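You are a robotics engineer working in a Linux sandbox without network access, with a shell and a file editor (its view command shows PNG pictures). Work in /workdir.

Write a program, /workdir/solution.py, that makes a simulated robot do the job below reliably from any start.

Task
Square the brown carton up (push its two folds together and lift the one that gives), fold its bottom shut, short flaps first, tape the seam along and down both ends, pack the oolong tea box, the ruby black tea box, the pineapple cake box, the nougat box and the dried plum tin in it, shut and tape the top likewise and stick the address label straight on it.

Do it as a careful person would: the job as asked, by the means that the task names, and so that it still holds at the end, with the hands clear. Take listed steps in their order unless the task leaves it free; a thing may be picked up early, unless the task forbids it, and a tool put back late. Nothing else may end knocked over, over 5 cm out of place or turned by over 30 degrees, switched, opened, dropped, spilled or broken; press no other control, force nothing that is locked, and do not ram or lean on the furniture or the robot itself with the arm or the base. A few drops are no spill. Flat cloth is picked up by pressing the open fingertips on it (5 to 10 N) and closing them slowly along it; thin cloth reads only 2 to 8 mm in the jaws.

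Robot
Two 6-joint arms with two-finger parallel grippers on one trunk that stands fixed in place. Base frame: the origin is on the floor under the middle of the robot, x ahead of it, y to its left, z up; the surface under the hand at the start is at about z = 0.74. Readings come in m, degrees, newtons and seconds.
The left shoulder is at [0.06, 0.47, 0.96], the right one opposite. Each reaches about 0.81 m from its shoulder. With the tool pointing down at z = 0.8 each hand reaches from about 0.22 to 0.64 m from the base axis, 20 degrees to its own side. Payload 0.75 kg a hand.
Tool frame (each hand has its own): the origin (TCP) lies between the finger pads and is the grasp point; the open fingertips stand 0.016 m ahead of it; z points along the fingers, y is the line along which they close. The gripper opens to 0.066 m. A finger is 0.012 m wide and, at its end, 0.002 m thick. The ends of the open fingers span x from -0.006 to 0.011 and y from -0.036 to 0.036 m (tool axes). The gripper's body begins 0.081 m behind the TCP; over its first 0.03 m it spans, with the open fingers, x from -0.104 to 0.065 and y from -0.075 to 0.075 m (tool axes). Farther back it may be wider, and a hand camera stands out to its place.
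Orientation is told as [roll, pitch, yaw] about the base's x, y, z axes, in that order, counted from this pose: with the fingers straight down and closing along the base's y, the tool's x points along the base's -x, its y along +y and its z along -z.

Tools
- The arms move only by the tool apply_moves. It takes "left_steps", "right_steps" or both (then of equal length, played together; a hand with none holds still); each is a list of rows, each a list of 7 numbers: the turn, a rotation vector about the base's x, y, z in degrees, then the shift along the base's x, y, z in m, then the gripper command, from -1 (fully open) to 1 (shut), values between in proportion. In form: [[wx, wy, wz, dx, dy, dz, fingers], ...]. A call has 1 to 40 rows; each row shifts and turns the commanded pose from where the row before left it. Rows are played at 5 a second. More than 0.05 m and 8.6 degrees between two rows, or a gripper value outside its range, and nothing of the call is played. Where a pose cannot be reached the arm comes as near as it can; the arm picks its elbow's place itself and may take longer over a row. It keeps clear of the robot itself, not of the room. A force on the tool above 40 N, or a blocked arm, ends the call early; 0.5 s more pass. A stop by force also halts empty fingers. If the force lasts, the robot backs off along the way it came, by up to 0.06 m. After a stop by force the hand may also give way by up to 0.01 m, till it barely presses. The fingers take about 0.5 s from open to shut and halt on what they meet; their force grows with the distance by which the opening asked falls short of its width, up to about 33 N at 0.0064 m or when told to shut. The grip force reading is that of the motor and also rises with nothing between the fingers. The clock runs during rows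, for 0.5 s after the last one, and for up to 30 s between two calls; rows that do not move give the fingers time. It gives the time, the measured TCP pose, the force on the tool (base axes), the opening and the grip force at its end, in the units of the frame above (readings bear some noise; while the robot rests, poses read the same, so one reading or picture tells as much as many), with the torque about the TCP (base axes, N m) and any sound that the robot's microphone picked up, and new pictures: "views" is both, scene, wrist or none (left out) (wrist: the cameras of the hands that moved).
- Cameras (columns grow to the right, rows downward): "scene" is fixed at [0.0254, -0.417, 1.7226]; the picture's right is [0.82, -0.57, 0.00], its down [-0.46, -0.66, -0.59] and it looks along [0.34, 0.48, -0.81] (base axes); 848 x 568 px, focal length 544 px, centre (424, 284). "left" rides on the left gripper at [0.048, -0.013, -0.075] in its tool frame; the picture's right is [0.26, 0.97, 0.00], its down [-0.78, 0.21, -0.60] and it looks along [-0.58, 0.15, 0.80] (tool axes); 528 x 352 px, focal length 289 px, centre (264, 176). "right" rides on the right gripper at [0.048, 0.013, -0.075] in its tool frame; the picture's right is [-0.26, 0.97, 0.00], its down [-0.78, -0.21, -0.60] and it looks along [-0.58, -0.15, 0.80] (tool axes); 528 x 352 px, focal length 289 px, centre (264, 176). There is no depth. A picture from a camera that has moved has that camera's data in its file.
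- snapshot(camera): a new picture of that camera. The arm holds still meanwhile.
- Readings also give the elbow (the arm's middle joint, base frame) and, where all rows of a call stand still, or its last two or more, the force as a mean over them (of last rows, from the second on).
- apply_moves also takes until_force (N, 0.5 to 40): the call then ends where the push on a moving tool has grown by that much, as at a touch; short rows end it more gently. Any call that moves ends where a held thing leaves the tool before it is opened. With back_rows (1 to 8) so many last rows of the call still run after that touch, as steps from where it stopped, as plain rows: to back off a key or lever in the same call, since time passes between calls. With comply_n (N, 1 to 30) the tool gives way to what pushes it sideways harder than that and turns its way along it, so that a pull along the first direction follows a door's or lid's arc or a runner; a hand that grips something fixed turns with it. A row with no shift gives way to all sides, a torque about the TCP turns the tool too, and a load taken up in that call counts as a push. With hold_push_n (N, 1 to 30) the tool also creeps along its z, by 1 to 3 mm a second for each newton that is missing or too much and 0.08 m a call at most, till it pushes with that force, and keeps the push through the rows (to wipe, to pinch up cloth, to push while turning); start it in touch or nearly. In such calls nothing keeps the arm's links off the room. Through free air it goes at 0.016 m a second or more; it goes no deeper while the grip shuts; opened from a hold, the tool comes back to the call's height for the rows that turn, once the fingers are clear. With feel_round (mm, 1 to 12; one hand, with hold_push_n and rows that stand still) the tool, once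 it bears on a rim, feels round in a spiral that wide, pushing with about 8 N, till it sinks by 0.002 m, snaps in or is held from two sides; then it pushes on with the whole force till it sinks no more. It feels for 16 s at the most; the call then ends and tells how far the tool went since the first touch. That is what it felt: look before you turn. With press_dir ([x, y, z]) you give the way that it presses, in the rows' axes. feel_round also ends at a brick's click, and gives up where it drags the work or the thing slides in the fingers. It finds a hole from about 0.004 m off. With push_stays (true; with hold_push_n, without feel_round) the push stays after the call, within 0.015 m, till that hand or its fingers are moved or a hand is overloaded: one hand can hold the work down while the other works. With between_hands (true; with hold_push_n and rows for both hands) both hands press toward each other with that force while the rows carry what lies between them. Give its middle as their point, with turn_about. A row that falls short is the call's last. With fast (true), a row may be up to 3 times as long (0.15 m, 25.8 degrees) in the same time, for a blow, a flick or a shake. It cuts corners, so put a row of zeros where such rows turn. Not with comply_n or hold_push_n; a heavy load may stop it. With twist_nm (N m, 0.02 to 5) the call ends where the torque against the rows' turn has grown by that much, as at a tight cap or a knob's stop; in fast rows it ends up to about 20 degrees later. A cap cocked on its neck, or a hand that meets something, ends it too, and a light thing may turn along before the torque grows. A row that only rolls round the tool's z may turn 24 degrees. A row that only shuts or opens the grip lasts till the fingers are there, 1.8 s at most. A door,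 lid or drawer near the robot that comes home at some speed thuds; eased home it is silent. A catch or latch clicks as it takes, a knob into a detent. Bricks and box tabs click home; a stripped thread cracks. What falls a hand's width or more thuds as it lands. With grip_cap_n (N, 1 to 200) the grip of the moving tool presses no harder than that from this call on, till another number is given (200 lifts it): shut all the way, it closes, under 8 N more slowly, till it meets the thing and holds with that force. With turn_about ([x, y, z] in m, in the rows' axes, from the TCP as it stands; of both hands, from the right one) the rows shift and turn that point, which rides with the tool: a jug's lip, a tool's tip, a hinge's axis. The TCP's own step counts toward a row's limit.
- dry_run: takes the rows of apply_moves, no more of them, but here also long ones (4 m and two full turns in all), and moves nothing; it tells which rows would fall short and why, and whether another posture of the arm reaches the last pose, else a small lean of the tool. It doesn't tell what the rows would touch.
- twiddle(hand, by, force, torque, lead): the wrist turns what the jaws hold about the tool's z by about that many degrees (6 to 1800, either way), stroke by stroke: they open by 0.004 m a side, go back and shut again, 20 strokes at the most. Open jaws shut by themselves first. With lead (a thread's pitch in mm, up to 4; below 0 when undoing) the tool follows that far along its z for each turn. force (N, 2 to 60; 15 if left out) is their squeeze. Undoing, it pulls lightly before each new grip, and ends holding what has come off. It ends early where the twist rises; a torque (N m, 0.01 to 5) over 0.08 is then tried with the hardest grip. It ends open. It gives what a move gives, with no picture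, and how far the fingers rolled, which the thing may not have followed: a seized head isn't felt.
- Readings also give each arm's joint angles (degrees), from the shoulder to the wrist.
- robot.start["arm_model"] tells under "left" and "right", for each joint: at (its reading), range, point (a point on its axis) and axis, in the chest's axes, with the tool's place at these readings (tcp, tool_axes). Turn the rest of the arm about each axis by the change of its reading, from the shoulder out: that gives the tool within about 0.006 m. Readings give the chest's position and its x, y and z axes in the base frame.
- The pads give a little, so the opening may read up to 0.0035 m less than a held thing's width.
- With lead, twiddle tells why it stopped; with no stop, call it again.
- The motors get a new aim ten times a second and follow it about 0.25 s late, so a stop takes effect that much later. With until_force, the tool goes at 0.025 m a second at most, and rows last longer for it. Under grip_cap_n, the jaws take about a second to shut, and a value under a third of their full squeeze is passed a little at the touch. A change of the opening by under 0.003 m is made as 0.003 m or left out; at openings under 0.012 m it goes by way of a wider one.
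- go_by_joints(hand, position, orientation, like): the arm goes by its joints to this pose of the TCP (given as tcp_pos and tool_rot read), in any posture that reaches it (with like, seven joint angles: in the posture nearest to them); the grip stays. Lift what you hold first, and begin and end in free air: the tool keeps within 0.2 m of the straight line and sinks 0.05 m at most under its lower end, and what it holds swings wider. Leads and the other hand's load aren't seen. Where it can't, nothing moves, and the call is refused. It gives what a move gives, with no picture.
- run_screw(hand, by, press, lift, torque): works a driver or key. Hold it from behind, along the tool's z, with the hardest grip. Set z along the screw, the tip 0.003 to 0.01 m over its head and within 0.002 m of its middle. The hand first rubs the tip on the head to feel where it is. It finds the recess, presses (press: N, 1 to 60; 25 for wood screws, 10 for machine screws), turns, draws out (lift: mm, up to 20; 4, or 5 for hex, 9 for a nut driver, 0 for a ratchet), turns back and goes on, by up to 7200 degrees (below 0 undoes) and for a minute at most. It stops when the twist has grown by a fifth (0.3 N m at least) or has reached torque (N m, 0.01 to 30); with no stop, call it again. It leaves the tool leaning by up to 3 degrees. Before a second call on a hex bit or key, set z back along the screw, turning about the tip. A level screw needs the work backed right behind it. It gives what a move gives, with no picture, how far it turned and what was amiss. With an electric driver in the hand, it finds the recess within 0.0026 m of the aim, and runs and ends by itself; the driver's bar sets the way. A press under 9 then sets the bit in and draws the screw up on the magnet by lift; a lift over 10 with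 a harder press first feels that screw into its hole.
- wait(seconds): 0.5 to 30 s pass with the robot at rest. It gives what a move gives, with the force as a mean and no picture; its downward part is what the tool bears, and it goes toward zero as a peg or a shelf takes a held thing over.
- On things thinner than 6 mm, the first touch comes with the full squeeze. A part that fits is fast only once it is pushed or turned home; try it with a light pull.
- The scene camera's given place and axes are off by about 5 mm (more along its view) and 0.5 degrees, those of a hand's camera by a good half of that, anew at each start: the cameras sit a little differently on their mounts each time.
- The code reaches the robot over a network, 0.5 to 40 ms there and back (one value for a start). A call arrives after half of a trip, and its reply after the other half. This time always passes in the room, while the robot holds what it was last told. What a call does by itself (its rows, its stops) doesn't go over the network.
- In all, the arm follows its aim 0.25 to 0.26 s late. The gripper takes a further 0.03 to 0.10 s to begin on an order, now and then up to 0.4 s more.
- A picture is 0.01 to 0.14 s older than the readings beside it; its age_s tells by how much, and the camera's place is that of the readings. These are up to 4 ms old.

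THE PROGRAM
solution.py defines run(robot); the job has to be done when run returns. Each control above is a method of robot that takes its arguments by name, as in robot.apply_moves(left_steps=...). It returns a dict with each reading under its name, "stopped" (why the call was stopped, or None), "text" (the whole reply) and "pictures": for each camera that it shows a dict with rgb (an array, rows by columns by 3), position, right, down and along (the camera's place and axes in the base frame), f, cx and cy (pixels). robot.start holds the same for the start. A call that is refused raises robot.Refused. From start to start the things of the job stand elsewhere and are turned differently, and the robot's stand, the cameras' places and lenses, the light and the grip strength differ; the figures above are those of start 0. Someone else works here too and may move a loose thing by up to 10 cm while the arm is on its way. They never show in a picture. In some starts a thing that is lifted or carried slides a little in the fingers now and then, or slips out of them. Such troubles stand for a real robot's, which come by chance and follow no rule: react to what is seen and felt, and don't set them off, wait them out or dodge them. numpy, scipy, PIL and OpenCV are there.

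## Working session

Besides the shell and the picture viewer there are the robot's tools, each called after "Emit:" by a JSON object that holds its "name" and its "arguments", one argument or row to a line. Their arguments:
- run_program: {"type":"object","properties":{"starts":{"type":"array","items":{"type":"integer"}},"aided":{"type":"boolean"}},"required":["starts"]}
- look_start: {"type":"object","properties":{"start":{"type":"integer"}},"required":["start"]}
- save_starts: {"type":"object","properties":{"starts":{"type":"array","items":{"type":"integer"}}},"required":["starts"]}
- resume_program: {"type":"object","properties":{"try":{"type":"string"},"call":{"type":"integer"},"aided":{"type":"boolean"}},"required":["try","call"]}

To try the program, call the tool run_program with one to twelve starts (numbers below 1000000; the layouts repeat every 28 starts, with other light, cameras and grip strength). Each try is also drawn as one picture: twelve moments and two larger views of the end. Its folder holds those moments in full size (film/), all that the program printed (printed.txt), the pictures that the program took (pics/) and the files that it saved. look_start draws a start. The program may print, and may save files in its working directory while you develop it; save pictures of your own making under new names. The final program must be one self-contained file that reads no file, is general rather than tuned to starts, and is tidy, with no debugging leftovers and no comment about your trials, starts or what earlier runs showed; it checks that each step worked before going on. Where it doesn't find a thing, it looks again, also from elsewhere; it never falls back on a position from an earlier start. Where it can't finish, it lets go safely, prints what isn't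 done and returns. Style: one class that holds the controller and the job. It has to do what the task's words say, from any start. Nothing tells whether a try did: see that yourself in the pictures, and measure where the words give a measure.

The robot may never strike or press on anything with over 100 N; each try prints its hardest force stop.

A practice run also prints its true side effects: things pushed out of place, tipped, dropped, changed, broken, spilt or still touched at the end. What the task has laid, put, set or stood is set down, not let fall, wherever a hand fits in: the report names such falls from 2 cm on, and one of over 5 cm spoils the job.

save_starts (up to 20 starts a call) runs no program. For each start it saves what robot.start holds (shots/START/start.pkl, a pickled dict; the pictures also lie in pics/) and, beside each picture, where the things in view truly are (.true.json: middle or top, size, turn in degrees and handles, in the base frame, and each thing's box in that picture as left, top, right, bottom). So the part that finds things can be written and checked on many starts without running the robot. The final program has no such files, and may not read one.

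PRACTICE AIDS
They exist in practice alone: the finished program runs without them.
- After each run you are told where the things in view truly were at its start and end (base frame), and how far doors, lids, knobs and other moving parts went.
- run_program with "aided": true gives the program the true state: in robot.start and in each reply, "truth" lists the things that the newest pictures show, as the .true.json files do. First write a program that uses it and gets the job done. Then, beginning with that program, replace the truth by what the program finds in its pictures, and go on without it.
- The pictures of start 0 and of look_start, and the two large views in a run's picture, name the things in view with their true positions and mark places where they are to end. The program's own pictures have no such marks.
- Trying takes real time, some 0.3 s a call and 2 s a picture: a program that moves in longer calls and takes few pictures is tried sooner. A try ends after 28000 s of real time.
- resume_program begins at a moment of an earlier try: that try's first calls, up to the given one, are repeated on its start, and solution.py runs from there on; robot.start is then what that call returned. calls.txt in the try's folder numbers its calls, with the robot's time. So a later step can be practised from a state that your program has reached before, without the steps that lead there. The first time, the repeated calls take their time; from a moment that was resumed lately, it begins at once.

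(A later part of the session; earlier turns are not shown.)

```bash
cd /workdir && cat src/f_pack.py; cat dev/run.py dev/sim.py dev/drv_main.py dev/sub.py build.sh show.sh dev/vf.py
```

```text
    # ------------------------------------------------------------------ the job: packing

    @staticmethod
    def clamping(hand, middle, angle, gap):
        """The pose with one fingertip at an end of the carton, which is turned by the angle about its long axis."""
        side = SIDE[hand]
        T = turn(Z, 42 * side) @ tip((0, 0, 0), -side * Y, Z)
        return middle @ turn(Y, 50 + angle) @ shift(y=side * (END + gap)) @ pose(0.012 * T[:3, 1] * np.sign(T[1, 1] * side)) @ T

    def quarter_turn(self, before, after, place):
        """Turns the carton between two fingertips, which are so high above the table before and after."""
        step = difference(self.box, place)
        stops = [(self.box @ shift(z=TABLE + before), 0, gap) for gap in (0.02, -0.01)]
        stops += [(advanced(self.box, step * angle / 90) @ shift(z=TABLE + 0.155), angle, -0.01) for angle in range(0, 91, 10)]
        stops += [(place @ shift(z=TABLE + after - 0.002), 90, gap) for gap in (-0.01, 0.02)]
        paths = {hand: [self.clamping(hand, *stop) for stop in stops] for hand in HANDS}
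        if self.opening["left"] == self.opening["right"] == 0.02:
            self.move(**{hand: [self.clamping(hand, self.box @ shift(z=TABLE + 0.11), angle, 0.025) for angle in range(90, -1, -15)]
                         for hand in HANDS})
        else:
            self.opening.update(left=0.02, right=0.02)
            self.travel(**{hand: [self.clamping(hand, stops[2][0] @ shift(z=0.035), 0, 0.04), *paths[hand]] for hand in HANDS})
        self.move(**{hand: paths[hand][0] for hand in HANDS})
        self.settle(*HANDS)
        self.move(**{hand: paths[hand][1] for hand in HANDS}, speed=0.03)
        self.move(**{hand: paths[hand][2:-1] for hand in HANDS}, speed=0.06, spin=25)
        self.move(**{hand: paths[hand][-1] for hand in HANDS}, speed=0.05)
        self.box = place

    def turn_over(self, place):
        self.quarter_turn(0.108, 0.0785, self.box)
        self.quarter_turn(0.0785, 0.0705, place)
        self.move(**{hand: self.clamping(hand, place @ shift(z=TABLE + 0.23), 90, 0.04) for hand in HANDS})
        self.legs, self.flaps = False, np.zeros(4)
        self.see_carton(loose=20)

    def spread_flaps(self):
        """Bends the top flaps outward, out of the hand's way."""
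        sweep = [(0.03, 0.12), (0.03, 0.058), (-0.02, 0.05), (-0.045, 0.025), (-0.052, -0.012), (-0.055, 0.04), (-0.055, 0.12)]
        for across, half, opening, pitch in ((Y, HALF_LENGTH, OPEN, 62), (X, HALF_WIDTH, 0, 45)):
            paths = {hand: [self.box @ tip(SIDE[hand] * (half - inward) * across + (self.top() + height) * Z,
                                           bearing(-90 * SIDE[hand], pitch), -Z) for inward, height in sweep] for hand in HANDS}
            self.opening.update(left=opening, right=opening)
            self.travel(**paths)
            self.move(**{hand: paths[hand][1:5] for hand in HANDS}, speed=0.06, dwell=8)
            self.move(**{hand: paths[hand][5:] for hand in HANDS})
        self.move(**{hand: shift(y=0.15 * SIDE[hand]) @ self.aim(hand) for hand in HANDS})
        self.flaps = np.full(4, -55.0)
        self.see_carton(loose=20)

    def packing_place(self):
        return placed(self.edge + 0.09, np.clip(0.3 * self.lane + 0.01, self.lane - 0.07, self.lane + 0.065), 0)

    def see_goods(self, name, looks, guess, spread, least=0.1):
        """The pose of the thing's foot, and its size as it stands. It is looked for upright first."""
        colour, (length, width, height), _ = GOODS[name]
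        for more, views in enumerate(looks):
            views = [dict(view, pose=inverse(guess) @ view["pose"]) for view in views]
            for size in [(length, width, height), (length, height, width), (width, height, length)][:3 if more else 1]:
                place, tint, edges = match(views, colour, size, spread)
                if tint > least and edges > 0.45 and tint + edges > 0.58 + least:
                    return guess @ placed(*place[:2], wrap(place[2], 180) * (size[0] != size[1]), place[3]), size
        raise Trouble(f"the {name} is not to be seen")

    def pick(self, name, foot, size):
        """Lifts the thing by its long sides. Returns the hand's pose in the thing's frame."""
        held = shift(z=size[2] - 0.006) @ turn(Y, -min(17, 7 + 340 * abs(GOODS[name][2][1]))) @ DOWN
        self.opening["left"] = OPEN
        self.travel(left=[foot @ held @ shift(z=-0.13), foot @ held, shift(z=0.15) @ foot @ held, self.setting(name, 0, 0.14) @ held])
        for _ in range(3):
            self.move(left=foot @ held @ shift(0.035, 0, -0.065))
            self.settle("left")
            before, foot = foot, self.see_goods(name, [[self.view("left"), self.view("scene")]], foot, (0.11, 0.11, 25))[0]
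            foot[2, 3] = (foot[2, 3] + BOARD) / 2
            if np.linalg.norm(difference(before, foot)[3:]) < 0.008:
                break
        self.move(left=foot @ held @ shift(z=-0.04))
        self.settle("left")
        self.move(left=foot @ held, speed=0.06)
        self.jaws(left=0, grip_cap_n=16)
        if abs(self.width("left") - size[1]) > 0.007:
            raise Trouble(f"the fingers missed the {name}")
        self.move(left=shift(z=0.15) @ foot @ held)
        return held

    def setting(self, name, part, height, aside=0.0):
        """The thing's pose on this part of the way from the carton's middle to its place, tilted so that the hand clears the walls."""
        _, size, (x, y) = GOODS[name]
        along = np.interp(part, (0.4, 0.8), (np.clip(y, -0.035, 0.052), y + aside))
        tilt = turn_about((-size[1] / 2 * np.sign(x), 0, 0), Y, np.interp(height, (0.02, 0.12), (-17 * np.sign(x), -17 * (x > 0))))
        return self.box @ shift(part * x, along, BOARD + height) @ tilt @ turn(Z, 90 - 100 * height if y > 0.02 else -90)

    def set_down(self, name, held):
        self.move(left=self.setting(name, 0, 0.14) @ held, spin=35)
        self.settle("left")
        view = self.view("right")
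        self.see_carton([[view, self.view("scene")]], 4)
        with contextlib.suppress(Trouble):
            foot = self.see_goods(name, [[view]], self.where("left") @ inverse(held), (0.015, 0.015, 6), 0)[0]
            held = inverse(foot) @ self.where("left")
        self.move(left=self.setting(name, 0.4, 0.07) @ held, speed=0.08)
        for aside in (0, 0.008, -0.008):
            self.move(left=[self.setting(name, *stop, aside) @ held for stop in ((0.8, 0.046), (1, 0.02), (1, 0))], speed=0.06)
            if difference(self.aim("left"), self.where("left"))[5] < 0.009:
                break
        self.jaws(left=self.width("left") + 0.009)
        self.move(left=[self.setting(name, *stop) @ held for stop in ((1, 0.02), (0.4, 0.07), (0, 0.14))], speed=0.08)

    def pack(self, name):
        around, spread, hands = self.stock, (0.22, 0.2, 90), ["left"]
        for _ in range(4):
            try:
                foot, size = self.see_goods(name, self.looks(around, hands), pose(around), spread)
                self.set_down(name, self.pick(name, foot, size))
                return
            except Trouble as trouble:
                print("trying again:", trouble)
                self.move(left=shift(z=0.93 - min(self.aim("left")[2, 3], 0.93)) @ self.aim("left"))
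        raise Trouble(f"the {name} is not packed")

    # ------------------------------------------------------------------ the job: labelling

    def see_label(self, looks, guess, spread):
        height = guess[2, 3]
        found = self.locate("label", looks, ["white"], lambda p: label(placed(*p, height)),
                            (*guess[:2, 3], yaw_of(guess)), spread, least=0.4)
        return placed(*found, height)

    @staticmethod
    def peeling(sheet, back=0.0, height=0.0, ahead=0.0):
        """The right hand's pose that pinches the label's near end, which juts out over the feeder."""
        return sheet @ tool((ahead - 0.048, 0.018, height), bearing(-40, 18), -bearing(50, 0), 0.011 + back)

    def take_label(self):
        sheet = self.see_label(self.looks(self.feeder[:3, 3], ["right"], 0.33), self.feeder, (0.08, 0.08, 25))
        self.opening["right"] = 0.03
        self.travel(right=[self.peeling(sheet, 0.04, 0.08), self.peeling(sheet), self.peeling(sheet, 0, 0.1)])
        for _ in range(3):
            self.move(right=self.peeling(sheet, 0.04))
            self.settle("right")
            before, sheet = sheet, self.see_label(iter([[self.view("right"), self.view("scene")]]), sheet, (0.04, 0.04, 10))
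            if np.linalg.norm(sheet[:3, 3] - before[:3, 3]) < 0.008:
                break
        self.move(right=self.peeling(sheet), speed=0.03)
        self.settle("right")
        self.jaws(right=0, grip_cap_n=200)
        self.move(right=self.peeling(sheet, 0, 0.06), speed=0.03)
        self.move(right=self.peeling(sheet, 0, 0.13))

    def stick_label(self):
        """Lays the label on the carton from its drooping end on, and rubs it down."""
        def rubbing(x, height):
            return sheet @ tip((x, 0, height), bearing(180, 55), -Z)

        self.see_carton(self.looks(apply(self.box, self.top() * Z), ["left"]), 4)
        sheet = self.box @ placed(-0.026, 0, 92, self.top())
        self.opening["left"] = 0
        self.travel(left=[rubbing(0.1, 0.1), rubbing(0, 0)])
        self.move(right=self.peeling(sheet, 0, 0.12, 0.012))
        self.move(right=self.peeling(sheet, 0, 0.07, 0.012), speed=0.05)
        self.settle("right")
        self.move(right=[self.peeling(sheet, 0, *stop) for stop in ((0.04, 0.008), (0.025, 0.003), (0.012, 0), (0.005, 0))], speed=0.03)
        self.move(left=[rubbing(0.035, 0.04), rubbing(0.035, -0.007)], speed=0.04, dwell=3)
        self.jaws(right=0.012)
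        self.move(right=[self.peeling(sheet, 0.015, 0.008), self.peeling(sheet, 0.04, 0.012)], speed=0.02)
        self.move(right=self.peeling(sheet, 0.1, 0.08))
        self.opening["right"] = OPEN
        self.travel(right=[self.behind(0.05, 0.06, hand="right"), self.behind(0.005, hand="right")])
        self.move(right=[self.behind(0.025, hand="right"), self.behind(0.005, hand="right")], speed=0.06)
        for self.opening["left"] in (0, 0.028, 0.056):
            self.move(left=[rubbing(0.04, 0.025), rubbing(0.045, -0.007), rubbing(-0.05, -0.007), rubbing(-0.05, 0.025)], speed=0.05)
        self.move(rubbing(0.1, 0.1), [self.behind(0.025, hand="right"), self.behind(0.05, 0.08, hand="right")])
        views = next(self.looks(sheet[:3, 3]))
        self.see_carton(iter([views]), 4)
        found = inverse(self.box) @ self.see_label(iter([views]), sheet, (0.03, 0.03, 15))
        if abs(yaw_of(found) - 90) > 8 or abs(found[0, 3]) > HALF_WIDTH - 0.034:
            raise Trouble("the label sits askew")
"""dev harness around the final-style Job"""
import sys,os,pickle,time,glob,traceback
sys.path.insert(0,'/workdir/dev')
import built
from dev import *
built.print=lambda *a:log('#',*a)
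_fit=built.fit;_match=built.match
class Rig(Dev):
    def __init__(s,robot,state=None):
        super().__init__(robot,state);s.quiet=False;built.fit=s.fit;built.match=s.match;s.nf=0
    def fit(s,views,colours,shape,guess,spread,*a,**k):
        t=time.time();p,q,sd=_fit(views,colours,shape,guess,spread,*a,**k);s.nf+=1
        U=np.where(np.array(spread)<.3,1000,1)*np.ones(len(p));U[4:]=np.where(np.array(spread)[4:]<.09,1000,1)
        log(f'   fit{s.nf} {colours[0]} n{len(views)} {I(p*U)} q{q:.2f} sd{I(sd*U)}')
        pickle.dump(dict(views=views if len(views)<15 else views[-9:],colours=colours,parts=shape(p),start=shape(np.array(guess,float)),p=p,guess=guess,spread=spread,truth=s.truth,by=sys._getframe(2).f_code.co_name),open(f'fit{s.nf:03d}.pkl','wb'))
        if s.truth: s.tell()
        return p,q,sd
    def locate(s,name,looks,colours,shape,guess,spread,*a,**k):
        if FAKE:
            next(iter(looks));return np.array(s.robot.answer(s,name,guess),float)
        return super().locate(name,looks,colours,shape,guess,spread,*a,**k)
    def see_goods(s,name,looks,guess,spread,*a):
        if FAKE:
            next(iter(looks))
            if spread[0]<.2: return guess.copy(),GOODS[name][1]
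            p=s.robot.answer(s,name,guess);return placed(*p[:2],p[2]*('tin' not in name),BOARD),GOODS[name][1]
        s.frame=guess;T,size=super().see_goods(name,looks,guess,spread,*a)
        log('     ->',I(apply(T,(0,0,size[2]/2))*1000),round(yaw_of(T)),'guess',I(apply(guess,(0,0,size[2]/2))*1000));return T,size
    def match(s,views,colour,size,spread):
        p,c,q=_match(views,colour,size,spread);s.nf+=1
        log(f'   fit{s.nf} {colour} n{len(views)} {I(vec(*size)*1000)} {I(p*(1000,1000,1,1000))} c{c:.2f} q{q:.2f}');l,w,h=size
        pickle.dump(dict(views=views,colours=[colour],parts=moved(placed(*p),[drum(0,0,l/2,(0,h)) if l==w else block((-l/2,l/2),(-w/2,w/2),(0,h))]),p=p,truth=s.truth,frame=s.frame),open(f'fit{s.nf:03d}.pkl','wb'))
        if s.truth: s.tell()
        return p,c,q
    def view(s,camera):
        if FAKE: return dict(camera=camera)
        return super().view(camera)
    def see_gun_in_hand(s):
        super().see_gun_in_hand()
        if not FAKE and s.truth: s.gin=s.in_hand();log('   in hand',I(s.gin[:3,3]*1000));s.armed=1;s.B=s.box;s.see()
    def taped(s,views):
        if FAKE: return [1,1,1]
        r=super().taped(views);log('   taped',np.round(r,2));s.nt=getattr(s,'nt',0)+1
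        pickle.dump(dict(views=views,box=s.box,legs=s.legs),open(f'taped{s.nt}.pkl','wb'));return r
    def put_gun_back(s):
        s.armed=0;super().put_gun_back()
    def tell(s):
        c=s.call;s.call=lambda *a,**k:None
        try: s.see()
        finally: del s.call
    def move(s,*a,**k):
        fr=sys._getframe(1)
        try: super().move(*a,**k)
        finally:
            if s.verbose and not FAKE and fr.f_code.co_name!='travel':
                s.st(f'{fr.f_code.co_name}',[h for h in HANDS if k.get(h) is not None])
                if s.verbose>1: s.B=getattr(s,'box',None);s.see(pic=s.verbose>2)
    def swing(s,h,q):
        if FAKE: s.robot.notes.append(f'swing {h[0]} {sys._getframe(2).f_code.co_name}')
        elif s.verbose: log('  swing',h,I(q))
        super().swing(h,q)
def drive(robot,steps,verbose=1):
    """steps: list of (name, function of the job); resumes after the last saved one"""
    b=None;done=-1
    if robot.start['time_s']>1:
        f=find(robot);b=Rig(robot,f);name=f.split('/st_')[1];done=[n for n,_ in steps].index(name)
    b=b or Rig(robot)
    if done>=0 and not b.gains: b.gains=pickle.load(open('/workdir/dev/gains0.pkl','rb'))
    for k,(n,f) in enumerate(steps):
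        if k<=done: continue
        b.verbose=verbose.get(n,0) if isinstance(verbose,dict) else verbose
        try: f(b)
        except Exception as e:
            log('FAILED',n,repr(e)[:300],'line',[x.lineno for x in traceback.extract_tb(e.__traceback__) if 'built' in x.filename]);b.see(pic=True);return b
        if b.truth and not FAKE: b.see()
        b.save(n)
    return b
"""kinematic stand-in over all layouts: python3 dev/sim.py [layout indices]"""
import sys,os
os.environ['FAKE']='1';sys.path.insert(0,'/workdir/dev');sys.path.insert(0,'/workdir')
os.makedirs('/tmp/fk',exist_ok=True);os.chdir('/tmp/fk')
from run import *
import run as R
for n in('FRICTION','FRICTION_PER_NM','SAG_PER_NM'): setattr(built,n,np.zeros(6))
START=pickle.load(open('/workdir/shots/0/start.pkl','rb'));MOUNT=pickle.load(open('/workdir/runs/059_start0/survey.pkl','rb'))['mount']
LAY=[(.47,.155,0),(.42,.205,0),(.47,.205,1),(.52,.155,0),(.52,.155,1),(.42,.055,1),(.47,.005,0),(.47,.005,1),(.42,.105,0)]
class Sim:
    class Refused(Exception): pass
    def __init__(s,cx,cy,v):
        s.cx,s.cy,s.v=cx,cy,v;s.start={k:x for k,x in START.items() if k!='pictures'};s.notes=[];s.worst={};s.t=0;s.job=None;s.calls=0
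    def bind(s,job):
        s.job=job;s.q={h:job.plan[h].copy() for h in HANDS};s.T={h:job.sent[h].copy() for h in HANDS}
    def out(s):
        r=dict(s.start,text='heard: rip, rip',stopped=None,time_s=s.t);s.calls+=1
        st=[];f=sys._getframe()
        while f: st.append(f.f_code.co_name);f=f.f_back
        held=.019 if any('gun' in n or n in('tack','strip','strip_off','push_box','tape') for n in st) else .051 if any('pack' in n for n in st) else .0005 if any('label' in n for n in st) else .003
        for h in HANDS:
            r[h+'_tcp_pos']=s.T[h][:3,3];r[h+'_tool_rot']=Rotation.from_matrix(s.T[h][:3,:3]@DOWN[:3,:3].T).as_euler('xyz',degrees=True)
            r[h+'_joint angles']=np.insert(s.q[h]*Job.joint_signs(h),2,0);r[h+'_gripper_width']=max(s.job.opening[h],held)
        return r
    def check(s,h,room):
        f=sys._getframe(2)
        while f.f_code.co_name in('call','play','move','travel','settle','jaws','swing','glide','looks','locate','through') : f=f.f_back
        if f.f_code.co_name not in('survey',): room=min(room,abs(s.q[h][4])-2)
        w=s.T[h][:3,3]-HAND*s.T[h][:3,2]
        k=f'{f.f_code.co_name}:{f.f_lineno}{h[0]}'
        if room<4 and room<s.worst.get(k,(99,))[0]: s.worst[k]=(round(room),I(s.q[h]))
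        if w[0]<s.cx-.21+.03 and w[2]<.868: s.worst[k+'low']=(0,I(w*1000))
    def apply_moves(s,**k):
        for h in HANDS:
            for w in k.get(h+'_steps') or []:
                s.T[h]=advanced(s.T[h],np.array(w[:6]));qs,room=follow(h,s.q[h],[s.T[h]]);s.q[h]=qs[0];s.check(h,room)
        s.t+=.5+.2*len(k.get('left_steps') or k['right_steps']);return s.out()
    def go_by_joints(s,hand,position,orientation,like):
        s.T[hand]=pose(position,Rotation.from_euler('xyz',orientation,degrees=True).as_matrix()@DOWN[:3,:3]);s.q[hand]=np.delete(like,2)*Job.joint_signs(hand);s.t+=4
        s.check(hand,follow(hand,s.q[hand],[s.T[hand]])[1]);return s.out()
    def wait(s,seconds): s.t+=seconds;return s.out()
    def snapshot(s,**k): return s.out()
    def answer(s,job,name,guess):
        cx,cy,v=s.cx,s.cy,s.v;by=sys._getframe(2).f_code.co_name
        if name=='carton' and by=='get_ready': return cx,cy,0
        if 'in the hand' in name: return guess
        if 'edge' in name: return [cx-.21]
        if name=='tape gun': return (cx+(-.015,.03)[v]-.083,cy-(.35,.40)[v]-(.02,.032)[v],(2,10)[v])
        if name=='label' and sys._getframe(3).f_code.co_name=='take_label': return (cx+(-.035,.04)[v]-.026,cy-.54,(15,-13)[v])
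        if name in built.__dict__.get('GOODS',{}):
            B=placed(cx+(-.03,.01)[v],cy+(.23,.28)[v],(15,-19)[v]);o=dict(zip(built.GOODS,((.1,.047),(.1,-.047),(-.015,.047),(-.015,-.047),(-.112,0))))[name]
            return (*apply(B,(*o,0))[:2],yaw_of(B))
        return guess
if __name__=='__main__':
    import solution
    Rig.calibrate=lambda s,v:s.mount.update(MOUNT);Rig.save=lambda s,n:None;Rig.see=lambda *a,**k:None
    init=Rig.__init__
    def new(s,robot,state=None): init(s,robot,state);robot.bind(s)
    Rig.__init__=new
    for i in map(int,sys.argv[1:]) if sys.argv[1:] else range(len(LAY)):
        r=Sim(*LAY[i]);msgs=[];R.log=lambda *a:msgs.append(' '.join(map(str,a)));solution.run(r)
        print(i,LAY[i],'%.0fs'%r.t,r.calls,'calls',r.worst,[m for m in msgs if 'FAIL' in m or m.startswith('#')],len(r.notes),'swings',r.notes if sys.argv[1:] else '')
import sys; sys.path.insert(0,'/workdir/dev')
from run import *
STEPS=[('ready',Job.get_ready),('opened',Job.open_out),('stood',Job.stand_up),('square',lambda b:b.overbend(143,b.folding_place())),
      ('short',Job.fold_short_flaps),('folded',Job.fold_long_flaps),('taped',Job.tape),
      ('turned',lambda b:b.turn_over(b.packing_place())),('spread',Job.spread_flaps),
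      *[(n.split()[0],lambda b,n=n:b.pack(n)) for n in GOODS],
      ('short2',Job.fold_short_flaps),('folded2',Job.fold_long_flaps),('taped2',Job.tape),('label',Job.take_label),('stuck',Job.stick_label)]
def run(robot):
    drive(robot,STEPS,dict(opened=1))
def sub(f,a,b):
    t=open(f).read();assert t.count(a)==1,(f,a,t.count(a));open(f,'w').write(t.replace(a,b))
def between(f,a,z,b):
    t=open(f).read();assert t.count(a)==1,(f,a,t.count(a));i=t.index(a);j=t.index(z,i+1) if z else len(t);open(f,'w').write(t[:i]+b+t[j:])
#!/bin/bash
cd /workdir; cat $(ls src/*.py | sort) > dev/built.py
#!/bin/bash
# show.sh x0 y0 x1 y1 cols width : log + cropped montage of newest run's scene pictures
cd /workdir; d=$(ls -d runs/* | tail -1); echo $d; cut -c1-${CW:-250} $d/out.txt; tail -${PT:-4} $d/printed.txt
python3 - "$@" <<P
import sys,glob
from PIL import Image,ImageDraw
x0,y0,x1,y1,cols,w=map(int,sys.argv[1:7]);fs=sorted(glob.glob('$d/p[0-9]*.png'));h=w*(y1-y0)//(x1-x0)
M=Image.new('RGB',(w*cols,h*max(1,-(-len(fs)//cols))))
for i,f in enumerate(fs):
    im=Image.open(f);im=im.crop((x0,y0,x1,y1)).resize((w,h),Image.LANCZOS) if 'scene' in f else im.resize((w,min(h,w*2//3)),Image.LANCZOS)
    ImageDraw.Draw(im).text((3,3),f.split('/')[-1],fill=(255,255,0));M.paste(im,(w*(i%cols),h*(i//cols)))
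M.save('v/m.png')
P
"""vf.py run fitnumbers... [e] : overlays of saved fits"""
import sys,glob;sys.path.insert(0,'/workdir/dev')
from draw import *
d=glob.glob(f'/workdir/runs/{sys.argv[1]}*')[0];ims=[];ev='e' in sys.argv
for n in [a for a in sys.argv[2:] if a.isdigit()]:
    f=pickle.load(open(f'{d}/fit{int(n):03d}.pkl','rb'));overlay(f['views'],f['parts'],f['colours'] if ev else None,add=ims,w=int(os.environ.get('W',330)),pad=int(os.environ.get('PAD',25)))
sheet(ims,int(os.environ.get('C',4)))
```

```bash
cd /workdir && cat dev/dev.py dev/draw.py; ls runs | tail -20; for s in 1 2 3 4 9 16; do echo == $s; cut -c1-220 runs/091_start$s/out.txt | tail -22; done
```

```text
import sys,os,pickle,time
sys.path.insert(0,'/workdir/dev')
from built import *
from PIL import Image
np.set_printoptions(precision=4,suppress=True,linewidth=200)
_out=[]
def log(*a):
    if not _out: _out.append(open('out.txt','w'))
    _out[0].write(' '.join(map(str,a))+'\n');_out[0].flush()
def I(a): return '('+','.join(str(int(round(x))) for x in a)+')'
FAKE=bool(os.environ.get('FAKE'))
GUN='red tape gun';GC=vec(-.1415,.0505,0);GH=vec(-.2346,.0323,0)
class Dev(Job):
    def __init__(s,robot,state=None):
        s.n=0;s.k=0;s.truth={};s.say=None;s.verbose=True
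        super().__init__(robot)
        if state:
            d=pickle.load(open(state if state[0]=='/' else f'/workdir/runs/{state}.pkl','rb'));s.__dict__.update(d['job']);s.k=0;s.recs=[]
        s.lg=open('log.txt','w');s.note(robot.start)
    def note(s,r):
        if r.get('truth'): s.truth={**s.truth,**{t['name']:t for t in r['truth']}};s.fresh={t['name'] for t in r['truth']}
    def save(s,name):
        j={k:v for k,v in s.__dict__.items() if k not in('robot','lg','reading','told')}
        pickle.dump(dict(job=j,n=s.n,r={k:v for k,v in s.reading.items() if k!='pictures'},truth=s.truth),open(f'st_{name}.pkl','wb'));log('SAVED',name,'call',s.n)
    def call(s,name,**kw):
        r=super().call(name,**kw);s.n+=1;s.note(r)
        s.lg.write(f'--- {s.n} {name} { {k:v for k,v in kw.items() if "steps" not in k} }\n{r["text"]}\n');s.lg.flush()
        ex=[l for l in r['text'].split('\n') if 'stopped' in l or 'out of reach' in l or 'sound' in l or 'heard' in l]
        if ex: log(f'  [{s.n}] !!',' | '.join(ex).replace("the force on the tool changed by as much as was asked; the commanded pose now lies on the row's line, as far along as the tool got",'TOUCH')[:220])
        return r
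    def rec(s):
        for h in HANDS:
            q=s.joints(h)-s.zero[h];c=follow(h,q,[s.sent[h]])[0][0];T,ax,pt=links(h,q)
            s.__dict__.setdefault('recs',[]).append((h,q,c,np.cross(ax,T[:3,3]-pt)@s.reading[h+'_force']+ax@s.reading[h+'_wrist_torque']))
    def st(s,tag='',hands=HANDS):
        o=f'[{s.n}] {s.reading["time_s"]:.0f}s {tag} '
        for h in hands:
            d=difference(s.aim(h),s.where(h));o+=f"{h[0]}:{I(s.where(h)[:3,3]*1000)} "+(f"q{I(s.plan[h])} m{follow(h,s.plan[h],[s.aim(h)])[1]:.0f} " if FAKE else f"e{I(d[3:]*1000)} r{I(d[:3])} F{I(s.reading[h+'_force'])} w{s.width(h)*1000:.0f} ")
        log(o)
    def go(s,tag=None,**kw):
        r=s.move(**kw);s.rec()
        if tag is not None: s.st(tag,[h for h in HANDS if kw.get(h) is not None])
        return r
    def pic(s,cam,name=''):
        r=s.call('snapshot',camera=cam);p=r['pictures'][cam];s.k+=1;name=f'p{s.k:02d}_{name}_{cam}'
        Image.fromarray(p['rgb']).save(name+'.png')
        pickle.dump(dict(pic=p,r={k:v for k,v in s.reading.items() if k!='pictures'},truth=r.get('truth'),zero=s.zero),open(name+'.pkl','wb'))
        return p
    def see(s,tag='',pic=False,cam='scene'):
        s.pic(cam) if pic else s.call('snapshot',camera=cam)
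        if FAKE: return
        o='';old=s.__dict__.setdefault('told',{})
        for n,t in sorted(s.truth.items()):
            if n not in s.fresh or n==GUN or 'inside' in n: continue
            if 'now' in t:
                if abs(t['now']-old.get(n,90 if 'wall' in n else 0))>1.5: o+=f"{''.join(w[0] for w in n.replace('back','K').split()[2:])}={t['now']:.0f} ";old[n]=t['now']
            elif 'centre' in t:
                v=vec(*t['centre'],t['yaw']/1000,t.get('tilt',0)/1000)
                if n not in old and n!='brown carton': old[n]=v
                if np.abs(v-old.get(n,0)).max()>.0015: o+=f"{n.split()[-2] if 'box' in n else n.split()[-1]}{I(v*1000)} ";old[n]=v
        o+=s.gunsay() if getattr(s,'armed',0) else ''
        if o: log('     ',tag,o)
    def truebox(s):
        """frame at the table under the standing carton's middle; x toward its back wall"""
        t=s.truth['brown carton'];B=turn(Z,t['yaw']+90);c=vec(*t['centre'])+.0768*B[:3,0]
        return shift(c[0],c[1],0)@B
    def gunpose(s,h='right'):
        t=s.truth[GUN];c=vec(*t['centre']);hd=vec(*t['handles'][0]);T=s.where(h)
        G0=(T@s.gin)[:3,:3] if getattr(s,'gin',None) is not None else np.column_stack([T[:3,2],T[:3,1],-T[:3,0]])
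        vr=lambda w:Rotation.from_rotvec(w,degrees=True).as_matrix()
        def f(w):
            G=vr(w)@G0;e=wrap(np.degrees(np.arctan2(G[1,0],G[0,0]))-t['yaw'])
            return np.r_[(G@(GC-GH)-(c-hd))/.0005,(np.degrees(np.arccos(np.clip(G[2,2],-1,1)))-t['tilt'])/.4,e*np.hypot(G[0,0],G[1,0])/.4*(abs(G[2,0])<.9),w/8]
        G=vr(least_squares(f,np.zeros(3)).x)@G0;G=pose((c-G@GC+hd-G@GH)/2,G);s.gin=inverse(T)@G
        return G
    def gunsay(s):
        if FAKE or GUN not in s.fresh: return 'no gun'
        G=s.gunpose();Gi=s.gin;B=getattr(s,'B',np.eye(4));t=s.truth['brown carton']
        if abs(t.get('tilt',90)-90)<5: B=turn(Z,wrap(t['yaw']+90,180));B=shift(*(vec(*t['centre'])+.0768*B[:3,0]*(1 if getattr(s,'legs',1) else -1))[:2],0)@B
        L=inverse(B)@G
        return f"GUN {I(L[:3,3]*1000)} phi={np.degrees(np.arctan2(-L[2,0],L[1,0])):.0f} bank={np.degrees(np.arcsin(L[2,2])):.0f} skew={np.degrees(np.arcsin(-L[1,2])):.0f} | b={np.degrees(np.arctan2(-Gi[0,0],Gi[2,0])):.0f} p={np.degrees(np.arcsin(Gi[1,0])):.1f} in{I(Gi[:3,3]*1000)}"
    def reach(s,h,goal,then=(),tag='reach'):
        qs,room=follow(h,s.plan[h],subdivide(s.aim(h),[goal,*then]))
        if room>5 and min(abs(q[4]) for q in qs[:len(subdivide(s.aim(h),[goal]))])>10: return s.go(tag,**{h:goal})
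        q=max(postures(h,goal)[0],key=lambda q:follow(h,q,subdivide(goal,[goal,*then]))[1]);s.swing(h,q);s.st(tag+' by joints',[h])
def gunframe(p,phi):
    """gun pose in a carton frame for travel toward -y"""
    return pose(p,np.column_stack([vec(0,cos(phi),-sin(phi)),vec(0,sin(phi),cos(phi)),X]))

def upright(b):
    t=b.truth['brown carton inside'];return shift(*t['top'][:2],0)@turn(Z,wrap(t['yaw']+90,180))

def surveyed(robot):
    """Dev with calibration; runs the survey unless resumed right after it"""
    import glob
    if robot.start['time_s']<1:
        b=Dev(robot);views=b.survey();pickle.dump(dict(views=views,mount=b.mount,truth=b.truth),open('survey.pkl','wb'));b.save('surveyed')
    else:
        d=find(robot,'surveyed');b=Dev(robot,d+'/st_surveyed');views=pickle.load(open(f'/workdir/runs/{d}/survey.pkl','rb'))['views']
    if not FAKE: b.calibrate(views)
    return b
def find(robot,name='*'):
    import glob
    for f in sorted(glob.glob(f'/workdir/runs/*/st_{name}.pkl'),reverse=True):
        r=pickle.load(open(f,'rb')).get('r')
        if r and abs(r['time_s']-robot.start['time_s'])<1.5 and all(np.allclose(r[h+'_tcp_pos'],robot.start[h+'_tcp_pos'],atol=5e-3) for h in HANDS):
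            return f.split('/')[-2] if name!='*' else f[14:-4]
    raise Exception('no saved state')
from dev import *
from PIL import ImageDraw
def overlay(views,parts,colours=None,w=350,cols=4,out='/workdir/v/m.png',pad=25,add=None):
    ims=add if add is not None else []
    for v in views:
        m=silhouette(v,parts)
        if m.sum()<30: continue
        ys,xs=np.nonzero(m);cx,cy=(xs.min()+xs.max())/2,(ys.min()+ys.max())/2;r=max(np.ptp(xs),np.ptp(ys))/2+pad;k=w/(2*r)
        A=np.array([[k,0,(r-cx)*k],[0,k,(r-cy)*k]])
        srcs=[v['rgb']]+([np.uint8(np.dstack([evidence(v,colours)]*3)*100+120)] if colours else [])
        for src in srcs:
            im=cv2.warpAffine(src,A,(w,w),flags=cv2.INTER_CUBIC);px,hs=outlines(v,parts)
            for h in hs: cv2.polylines(im,[np.int32((px[h]@A[:,:2].T+A[:,2])*16)],True,(0,80,255),1,cv2.LINE_AA,4)
            ims.append(im)
    if add is None: sheet(ims,cols,out)
    return ims
def sheet(ims,cols=4,out='/workdir/v/m.png'):
    h,w=ims[0].shape[:2];M=np.zeros((h*-(-len(ims)//cols),w*cols,3),np.uint8)
    for i,im in enumerate(ims): M[h*(i//cols):h*(i//cols+1),w*(i%cols):w*(i%cols+1)]=im
    Image.fromarray(M).save(out)
082_start0
083_start0
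084_start0
085_start1
085_start16
085_start2
085_start3
085_start5
085_start9
086_start0
087_start0
088_start0
089_start0
090_start0
091_start1
091_start16
091_start2
091_start3
091_start4
091_start9
== 1
[44] 99s open_out l:(404,228,758) e(0,1,-1) r(0,0,0) F(-4,2,2) w0 r:(404,-176,761) e(1,1,-1) r(0,0,0) F(-3,-3,2) w0 
[45] 100s open_out l:(405,219,757) e(4,5,2) r(0,-1,1) F(-3,11,15) w0 r:(403,-165,760) e(-1,-1,-3) r(0,0,-1) F(4,4,-4) w0 
[46] 102s open_out l:(407,216,760) e(9,23,-6) r(1,-1,2) F(-3,30,-1) w0 r:(413,-167,764) e(6,-31,-16) r(-3,2,-2) F(-2,-30,-2) w0 
[47] 103s open_out l:(408,215,760) e(10,22,-5) r(1,-1,2) F(-2,26,0) w0 r:(415,-163,793) e(11,-29,-12) r(-3,2,-2) F(-1,-25,0) w0 
[48] 104s open_out l:(408,215,760) e(10,21,-5) r(1,0,2) F(-2,26,0) w0 r:(415,-148,831) e(15,-22,2) r(-2,0,-2) F(-2,-24,6) w0 
[49] 106s open_out l:(412,212,763) e(11,19,-5) r(1,-1,2) F(-1,20,-2) w0 r:(414,-125,863) e(17,-12,13) r(0,-1,-1) F(1,-16,9) w0 
[50] 107s open_out l:(408,212,761) e(6,14,-6) r(1,-1,1) F(3,12,1) w0 r:(413,-112,875) e(17,-11,11) r(0,-1,-2) F(0,-16,12) w0 
[51] 108s open_out l:(404,213,765) e(3,11,-8) r(1,0,2) F(5,8,-5) w0 r:(411,-95,887) e(15,-7,13) r(0,-2,-1) F(0,-12,12) w0 
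[52] 110s open_out l:(400,128,772) e(-1,1,-3) r(0,0,1) F(-3,5,2) w0 r:(403,-150,885) e(4,-1,0) r(0,0,0) F(3,2,1) w0 
[53] 111s open_out l:(402,123,771) e(-1,1,-4) r(0,0,1) F(0,1,0) w0 r:(404,-138,896) e(3,-1,2) r(0,0,-1) F(-4,-6,0) w0 
[54] 112s open_out l:(403,122,773) e(-1,0,-3) r(0,0,1) F(1,0,0) w0 r:(404,-110,896) e(4,-1,0) r(0,0,-1) F(-4,-6,0) w0 
[55] 113s open_out l:(402,122,769) e(-1,-1,-4) r(0,0,0) F(0,2,-5) w0 r:(404,-138,894) e(3,0,-1) r(0,0,-1) F(4,4,0) w0 
[56] 114s open_out l:(402,134,766) e(-2,-2,-4) r(0,0,0) F(0,1,-4) w0 r:(404,-156,886) e(2,0,0) r(0,1,0) F(5,4,-1) w0 
[57] 116s open_out l:(402,213,765) e(-2,-1,-2) r(0,0,0) F(4,-2,-4) w0 r:(404,-101,875) e(2,0,0) r(0,0,0) F(-4,-5,1) w0 
[58] 117s open_out l:(403,214,758) e(-1,-1,-1) r(0,0,0) F(-4,4,4) w0 r:(406,-118,862) e(3,0,0) r(0,0,0) F(5,4,0) w0 
[59] 118s open_out l:(403,214,757) e(-1,-2,0) r(-1,0,1) F(2,-5,7) w0 r:(404,-137,843) e(1,0,-1) r(0,0,-1) F(4,5,0) w0 
[60] 121s open_out l:(403,229,892) e(2,-1,-1) r(0,0,0) F(0,0,-3) w0 r:(407,-163,962) e(5,1,0) r(0,0,-1) F(-1,0,-3) w0 
   fit5 card n3 (444,93,-3,38) q0.77 sd(0,0,0,0)
       carton(441,93,742,-93,0) Kw=142 lw=38 rw=38 
SAVED opened call 66
  [69] !! left hand out of reach, approached as far as the arm can: row 5 (row 5: the arm would meet the robot's body; short by 0.008 m and 0.0 degrees)
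FAILED stood Trouble('the left hand is out of reach') line [911, 617, 643]
== 2
[41] 96s open_out l:(447,283,782) e(-2,2,2) r(0,-1,0) F(1,0,2) w0 r:(450,-122,795) e(-3,1,16) r(1,-1,0) F(1,2,2) w0 
[44] 98s open_out l:(451,281,759) e(1,0,0) r(0,0,0) F(-3,1,2) w0 r:(454,-123,759) e(0,0,-1) r(0,0,0) F(-4,-3,1) w0 
[45] 100s open_out l:(448,270,755) e(2,3,1) r(-1,-1,0) F(0,5,6) w0 r:(455,-113,759) e(2,-3,-2) r(0,0,0) F(5,3,-3) w0 
[46] 102s open_out l:(453,269,758) e(11,24,-3) r(1,-1,3) F(-3,27,-3) w0 r:(464,-113,763) e(13,-34,-16) r(-3,2,-2) F(-1,-29,0) w0 
[47] 103s open_out l:(453,268,759) e(12,23,-2) r(0,-1,3) F(-1,24,-4) w0 r:(466,-109,794) e(19,-32,-11) r(-2,1,-2) F(-2,-24,0) w0 
[48] 104s open_out l:(455,268,760) e(14,22,-2) r(0,-1,3) F(1,23,-3) w0 r:(466,-94,832) e(23,-24,4) r(-1,-1,-3) F(-2,-23,6) w0 
[49] 105s open_out l:(456,268,760) e(11,21,-5) r(0,-1,3) F(1,20,-5) w0 r:(465,-77,856) e(24,-20,8) r(0,-2,-2) F(-3,-22,12) w0 
[50] 106s open_out l:(454,268,760) e(8,19,-5) r(1,0,2) F(0,13,-1) w0 r:(463,-59,873) e(24,-16,12) r(0,-2,-2) F(-1,-17,11) w0 
[51] 107s open_out l:(452,266,768) e(7,14,-4) r(0,0,2) F(5,11,-5) w0 r:(461,-44,886) e(22,-13,16) r(0,-2,-2) F(-3,-15,13) w0 
[52] 109s open_out l:(449,178,774) e(2,0,0) r(-1,-1,0) F(-4,4,1) w0 r:(449,-93,882) e(4,-1,0) r(0,0,0) F(6,4,0) w0 
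[53] 111s open_out l:(449,267,766) e(-1,-1,-1) r(-1,0,0) F(3,-1,-4) w0 r:(454,-48,871) e(3,-1,-3) r(0,0,-1) F(-6,-8,-1) w0 
[54] 112s open_out l:(451,266,759) e(1,-2,1) r(-1,0,0) F(-3,3,2) w0 r:(455,-64,860) e(2,0,-2) r(0,0,-1) F(5,5,-1) w0 
[55] 113s open_out l:(450,269,756) e(0,0,-1) r(0,0,0) F(0,0,1) w0 r:(455,-85,842) e(2,-1,-2) r(0,0,0) F(5,6,-1) w0 
[56] 116s open_out l:(449,283,894) e(3,1,1) r(0,0,0) F(-1,1,-2) w0 r:(460,-109,964) e(7,1,2) r(0,0,-1) F(0,-1,-3) w0 
   fit5 card n3 (478,150,0,29) q0.63 sd(1,0,0,0)
       carton(475,147,742,-90,0) Kw=150 rw=30 
SAVED opened call 62
       carton(324,65,868,-91,90) Kw=141 lw=39 rw=39 
SAVED stood call 71
  [73] !! right hand out of reach, approached as far as the arm can: row 4 (row 4: the arm would meet the other arm; short by 0.009 m and 0.0 degrees)
FAILED square Trouble('the right hand is out of reach') line [935, 929, 617, 643]
       carton(342,79,870,-88,92) 
== 3
[41] 97s open_out l:(441,230,786) e(-1,0,7) r(0,-1,0) F(0,0,2) w0 r:(454,-173,792) e(-2,1,13) r(1,-1,0) F(1,0,2) w0 
[45] 100s open_out l:(441,229,758) e(-2,-1,-1) r(0,0,0) F(-4,2,3) w0 r:(455,-173,760) e(0,1,0) r(0,0,0) F(-4,-3,2) w0 
[46] 102s open_out l:(441,219,756) e(2,3,2) r(-1,0,0) F(-2,6,11) w0 r:(457,-164,759) e(1,-3,-1) r(0,0,0) F(4,4,-3) w0 
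[47] 104s open_out l:(447,217,760) e(11,22,-5) r(0,0,2) F(-2,24,-1) w0 r:(463,-163,763) e(8,-31,-12) r(-3,2,-1) F(-2,-25,-2) w0 
[48] 105s open_out l:(448,217,761) e(11,22,-4) r(0,0,2) F(-1,22,-1) w0 r:(463,-159,795) e(12,-29,-7) r(-2,1,-2) F(0,-21,0) w0 
[49] 106s open_out l:(445,217,760) e(9,21,-5) r(0,0,2) F(5,18,-2) w0 r:(464,-145,828) e(17,-23,2) r(-1,-1,-2) F(1,-18,5) w0 
[50] 107s open_out l:(450,216,763) e(10,20,-6) r(0,0,2) F(0,17,-2) w0 r:(462,-125,858) e(18,-17,11) r(0,-2,-1) F(0,-15,8) w0 
[51] 108s open_out l:(447,215,761) e(7,16,-6) r(0,0,1) F(2,11,1) w0 r:(462,-111,871) e(20,-16,9) r(0,-2,-2) F(-2,-16,12) w0 
[52] 109s open_out l:(448,216,768) e(9,14,-7) r(0,0,2) F(6,12,-4) w0 r:(461,-94,883) e(19,-13,12) r(0,-2,-2) F(-1,-15,13) w0 
[53] 111s open_out l:(444,128,777) e(3,1,1) r(-1,0,1) F(-3,4,2) w0 r:(451,-145,883) e(4,-2,1) r(0,0,0) F(4,2,0) w0 
[54] 113s open_out l:(442,219,767) e(0,2,0) r(-1,0,0) F(4,-2,-4) w0 r:(455,-100,874) e(3,-3,0) r(0,0,0) F(-4,-6,0) w0 
[55] 114s open_out l:(444,217,760) e(2,0,1) r(-1,0,0) F(-3,2,3) w0 r:(457,-118,861) e(3,-3,-1) r(0,0,0) F(5,4,-2) w0 
[56] 115s open_out l:(443,219,757) e(0,0,-1) r(-1,0,0) F(0,0,2) w0 r:(458,-137,842) e(3,-3,-1) r(0,0,0) F(5,4,-2) w0 
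[57] 118s open_out l:(441,231,894) e(3,-2,1) r(-1,0,0) F(0,1,-4) w0 r:(461,-162,963) e(6,-1,1) r(0,0,0) F(0,1,-3) w0 
   fit5 card n3 (474,101,2,28) q0.57 sd(0,0,0,0)
       carton(478,94,742,-89,0) Kw=151 lw=29 rw=29 
SAVED opened call 63
       carton(331,63,867,-91,90) Kw=143 lw=37 rw=37 
SAVED stood call 71
  [73] !! stopped in row 6 (right hand): the force on the tool passed its limit at 46 N (the readings are from after the stop) (hand on the other arm); the commanded pose is now the measured one
FAILED square Trouble('stopped in row 6 (right hand): the force on the tool passed its limit at 46 N (the readings are from after the stop) (hand on the other arm); the commanded pose is now the measured one') line [935,
       carton(346,72,872,-88,94) Kbf=2 
== 4
   fit8 card n3 (467,6,0,3) q0.77 sd(0,0,0,0)
[50] 106s open_out l:(447,130,789) e(2,0,9) r(0,-1,0) F(2,0,2) w0 r:(445,-276,795) e(-1,-2,10) r(1,-1,0) F(1,0,2) w0 
[53] 108s open_out l:(445,133,761) e(0,3,1) r(0,0,0) F(-8,7,8) w0 r:(444,-276,764) e(-1,-2,0) r(0,0,0) F(1,2,2) w0 
[54] 110s open_out l:(448,123,760) e(6,7,7) r(0,-1,1) F(-4,9,18) w0 r:(444,-263,763) e(-2,-1,-1) r(0,1,0) F(0,1,2) w0 
[55] 111s open_out l:(451,118,764) e(12,26,-6) r(1,0,2) F(-3,28,1) w0 r:(451,-263,766) e(3,-22,-7) r(-1,1,-1) F(-2,-25,-1) w0 
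[56] 112s open_out l:(453,116,765) e(14,25,-4) r(1,0,2) F(-2,25,-1) w0 r:(452,-260,790) e(6,-23,-8) r(-1,1,-1) F(-2,-23,-1) w0 
[57] 114s open_out l:(452,117,765) e(13,24,-4) r(0,0,3) F(2,16,-1) w0 r:(454,-249,824) e(11,-22,0) r(-1,0,-1) F(-1,-21,3) w0 
[58] 115s open_out l:(454,116,766) e(11,25,-9) r(1,1,2) F(-3,21,-2) w0 r:(455,-229,857) e(14,-18,11) r(0,-2,-1) F(-1,-18,9) w0 
[59] 116s open_out l:(452,116,762) e(9,22,-12) r(1,1,2) F(2,13,1) w0 r:(456,-208,878) e(17,-12,16) r(1,-2,-1) F(2,-12,9) w0 
[60] 117s open_out l:(446,116,763) e(5,17,-15) r(1,1,2) F(6,7,-4) w0 r:(456,-193,888) e(18,-11,16) r(1,-2,-2) F(-2,-15,14) w0 
[61] 119s open_out l:(437,29,774) e(-2,4,-7) r(0,0,1) F(-5,5,2) w0 r:(442,-244,883) e(3,-2,1) r(0,0,0) F(4,2,-1) w0 
[62] 121s open_out l:(442,120,761) e(-3,3,-6) r(0,0,0) F(5,-3,-4) w0 r:(446,-199,874) e(2,-1,0) r(0,0,0) F(-4,-4,0) w0 
[63] 122s open_out l:(444,118,760) e(-2,1,2) r(-1,0,0) F(-8,8,11) w0 r:(446,-217,860) e(1,-1,-2) r(0,0,0) F(5,3,-2) w0 
[64] 123s open_out l:(444,118,760) e(-2,-1,2) r(-1,0,0) F(-1,0,12) w0 r:(447,-236,844) e(2,-1,0) r(0,0,0) F(1,0,2) w0 
[65] 126s open_out l:(443,135,887) e(1,2,-4) r(0,0,1) F(-1,0,-4) w0 r:(451,-262,962) e(5,-1,0) r(0,0,-1) F(0,1,-3) w0 
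   fit9 card n3 (470,1,1,29) q0.59 sd(0,0,0,0)
       carton(473,0,742,-89,0) Kw=153 lw=27 rw=27 
SAVED opened call 71
       carton(331,3,877,-92,89) Kbf=-2 Kw=145 lw=35 rw=35 
SAVED stood call 80
FAILED square Trouble("the fingers missed the carton's flaps") line [938]
       carton(334,2,873,-92,85) Kbf=-6 
== 9
[52] 109s open_out l:(488,175,775) e(-1,-2,0) r(-1,0,0) F(-3,4,0) w0 r:(489,-90,880) e(5,-2,0) r(0,0,0) F(6,4,1) w0 
[53] 111s open_out l:(492,266,765) e(-1,-3,-1) r(-1,0,0) F(5,-2,-4) w0 r:(495,-48,872) e(2,-2,-1) r(0,0,-1) F(-7,-8,-1) w0 
[54] 112s open_out l:(493,265,759) e(0,-3,1) r(-1,0,-1) F(-4,2,2) w0 r:(496,-65,859) e(2,-1,-3) r(0,0,-1) F(7,6,-2) w0 
[55] 113s open_out l:(493,265,758) e(0,-4,0) r(-1,0,0) F(2,-2,9) w0 r:(497,-84,841) e(2,-1,-2) r(0,0,0) F(6,7,-3) w0 
[56] 116s open_out l:(490,283,893) e(1,-1,1) r(0,0,0) F(0,0,-3) w0 r:(501,-109,961) e(5,1,-1) r(0,0,0) F(0,0,-4) w0 
   fit5 card n3 (526,146,0,31) q0.74 sd(0,0,0,0)
       carton(530,144,742,-90,0) Kw=150 lw=30 rw=30 
SAVED opened call 62
       carton(387,75,867,-90,90) Kw=142 lw=38 rw=38 
SAVED stood call 69
   fit6 card n3 (407,42,2,91,-2,3,2,-5) q0.74 sd(1,1,0,1,1,1,1,1)
       carton(332,31,866,-88,90) Kw=90 lbf=-6 lw=90 rw=90 
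SAVED square call 84
       carton(332,33,866,-86,90) Kw=92 lbf=107 lw=88 rbf=102 rw=88 
SAVED short call 93
   fit7 card n2 (404,33,4,95,85,90,93,90) q0.85 sd(0,1,0,1,3,5,2,12)
       carton(331,23,866,-86,90) Kbf=90 Kw=88 fbf=90 lbf=90 lw=92 rbf=90 
SAVED folded call 115
   fit8 red n2 (455,-235,5) q0.53 sd(1,0,0)
   fit9 red n2 (464,-234,5) q0.37 sd(1,0,0)
   fit10 red n2 (464,-234,5) q0.38 sd(1,0,0)
FAILED taped Trouble('the tape gun is not to be seen') line [1192, 1063, 817, 778]
== 16
SAVED ready call 34
   fit4 card n3 (421,206,0,3) q0.83 sd(0,0,0,0)
       carton(420,205,742,-90,0) Kw=178 rw=2 
[41] 98s open_out l:(398,329,784) e(-1,0,5) r(0,-1,0) F(1,-1,1) w0 r:(399,-73,797) e(-3,1,14) r(1,-1,0) F(2,2,2) w0 
[44] 100s open_out l:(400,329,761) e(1,-1,1) r(0,0,0) F(-7,4,9) w0 r:(403,-78,762) e(1,-3,-2) r(0,0,0) F(-1,-1,2) w0 
[45] 102s open_out l:(401,323,760) e(5,8,5) r(0,-1,1) F(-7,18,20) w0 r:(403,-62,763) e(2,-1,-2) r(0,0,-1) F(4,5,-3) w0 
[46] 104s open_out l:(401,316,762) e(8,21,0) r(1,-1,3) F(-4,31,0) w0 r:(414,-65,767) e(17,-35,-18) r(-4,2,-2) F(-2,-35,-1) w0 
[47] 105s open_out l:(401,315,763) e(9,20,1) r(1,-1,3) F(-3,28,-1) w0 r:(416,-62,793) e(22,-33,-15) r(-3,1,-2) F(-1,-30,1) w0 
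[48] 106s open_out l:(402,315,763) e(9,19,2) r(1,-1,3) F(-2,28,1) w0 r:(418,-47,835) e(27,-25,4) r(-1,0,-2) F(-1,-24,6) w0 
[49] 108s open_out l:(404,315,764) e(8,18,0) r(1,-1,2) F(-3,25,1) w0 r:(417,-29,858) e(28,-19,9) r(-1,-1,-2) F(-2,-27,16) w0 
[50] 108s open_out l:(402,315,760) e(6,16,-3) r(1,-1,2) F(9,16,6) w0 r:(414,-10,876) e(26,-14,13) r(1,-2,-2) F(0,-18,12) w0 
[51] 109s open_out l:(398,312,768) e(2,10,-4) r(0,0,2) F(6,12,-4) w0 r:(411,7,889) e(23,-10,18) r(1,-2,-1) F(-1,-16,14) w0 
[52] 112s open_out l:(398,226,774) e(0,-2,0) r(-1,0,0) F(-3,4,2) w0 r:(397,-43,883) e(4,1,0) r(0,0,0) F(4,5,0) w0 
[53] 114s open_out l:(398,313,765) e(-1,-3,-1) r(-1,0,0) F(4,0,-4) w0 r:(402,0,872) e(2,-2,-2) r(0,0,0) F(-4,-8,-1) w0 
[54] 115s open_out l:(399,312,760) e(0,-4,2) r(-1,0,0) F(-10,8,20) w0 r:(405,-16,860) e(5,0,-2) r(0,0,0) F(5,7,-1) w0 
[55] 116s open_out l:(399,313,760) e(0,-5,2) r(-2,0,0) F(1,-3,12) w0 r:(405,-36,842) e(4,0,-1) r(0,0,0) F(4,7,-2) w0 
[56] 118s open_out l:(396,331,894) e(0,0,0) r(0,0,0) F(0,-1,-4) w0 r:(405,-60,963) e(3,1,1) r(0,1,0) F(0,0,-3) w0 
   fit5 card n3 (428,193,1,29) q0.76 sd(1,0,0,0)
       carton(427,193,742,-89,0) Kw=152 lw=28 rw=28 
SAVED opened call 62
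  [65] !! left hand out of reach, approached as far as the arm can: row 4 (row 4: the arm would meet the robot's body; short by 0.014 m and 0.0 degrees)
FAILED stood Trouble('the left hand is out of reach') line [911, 617, 643]
```

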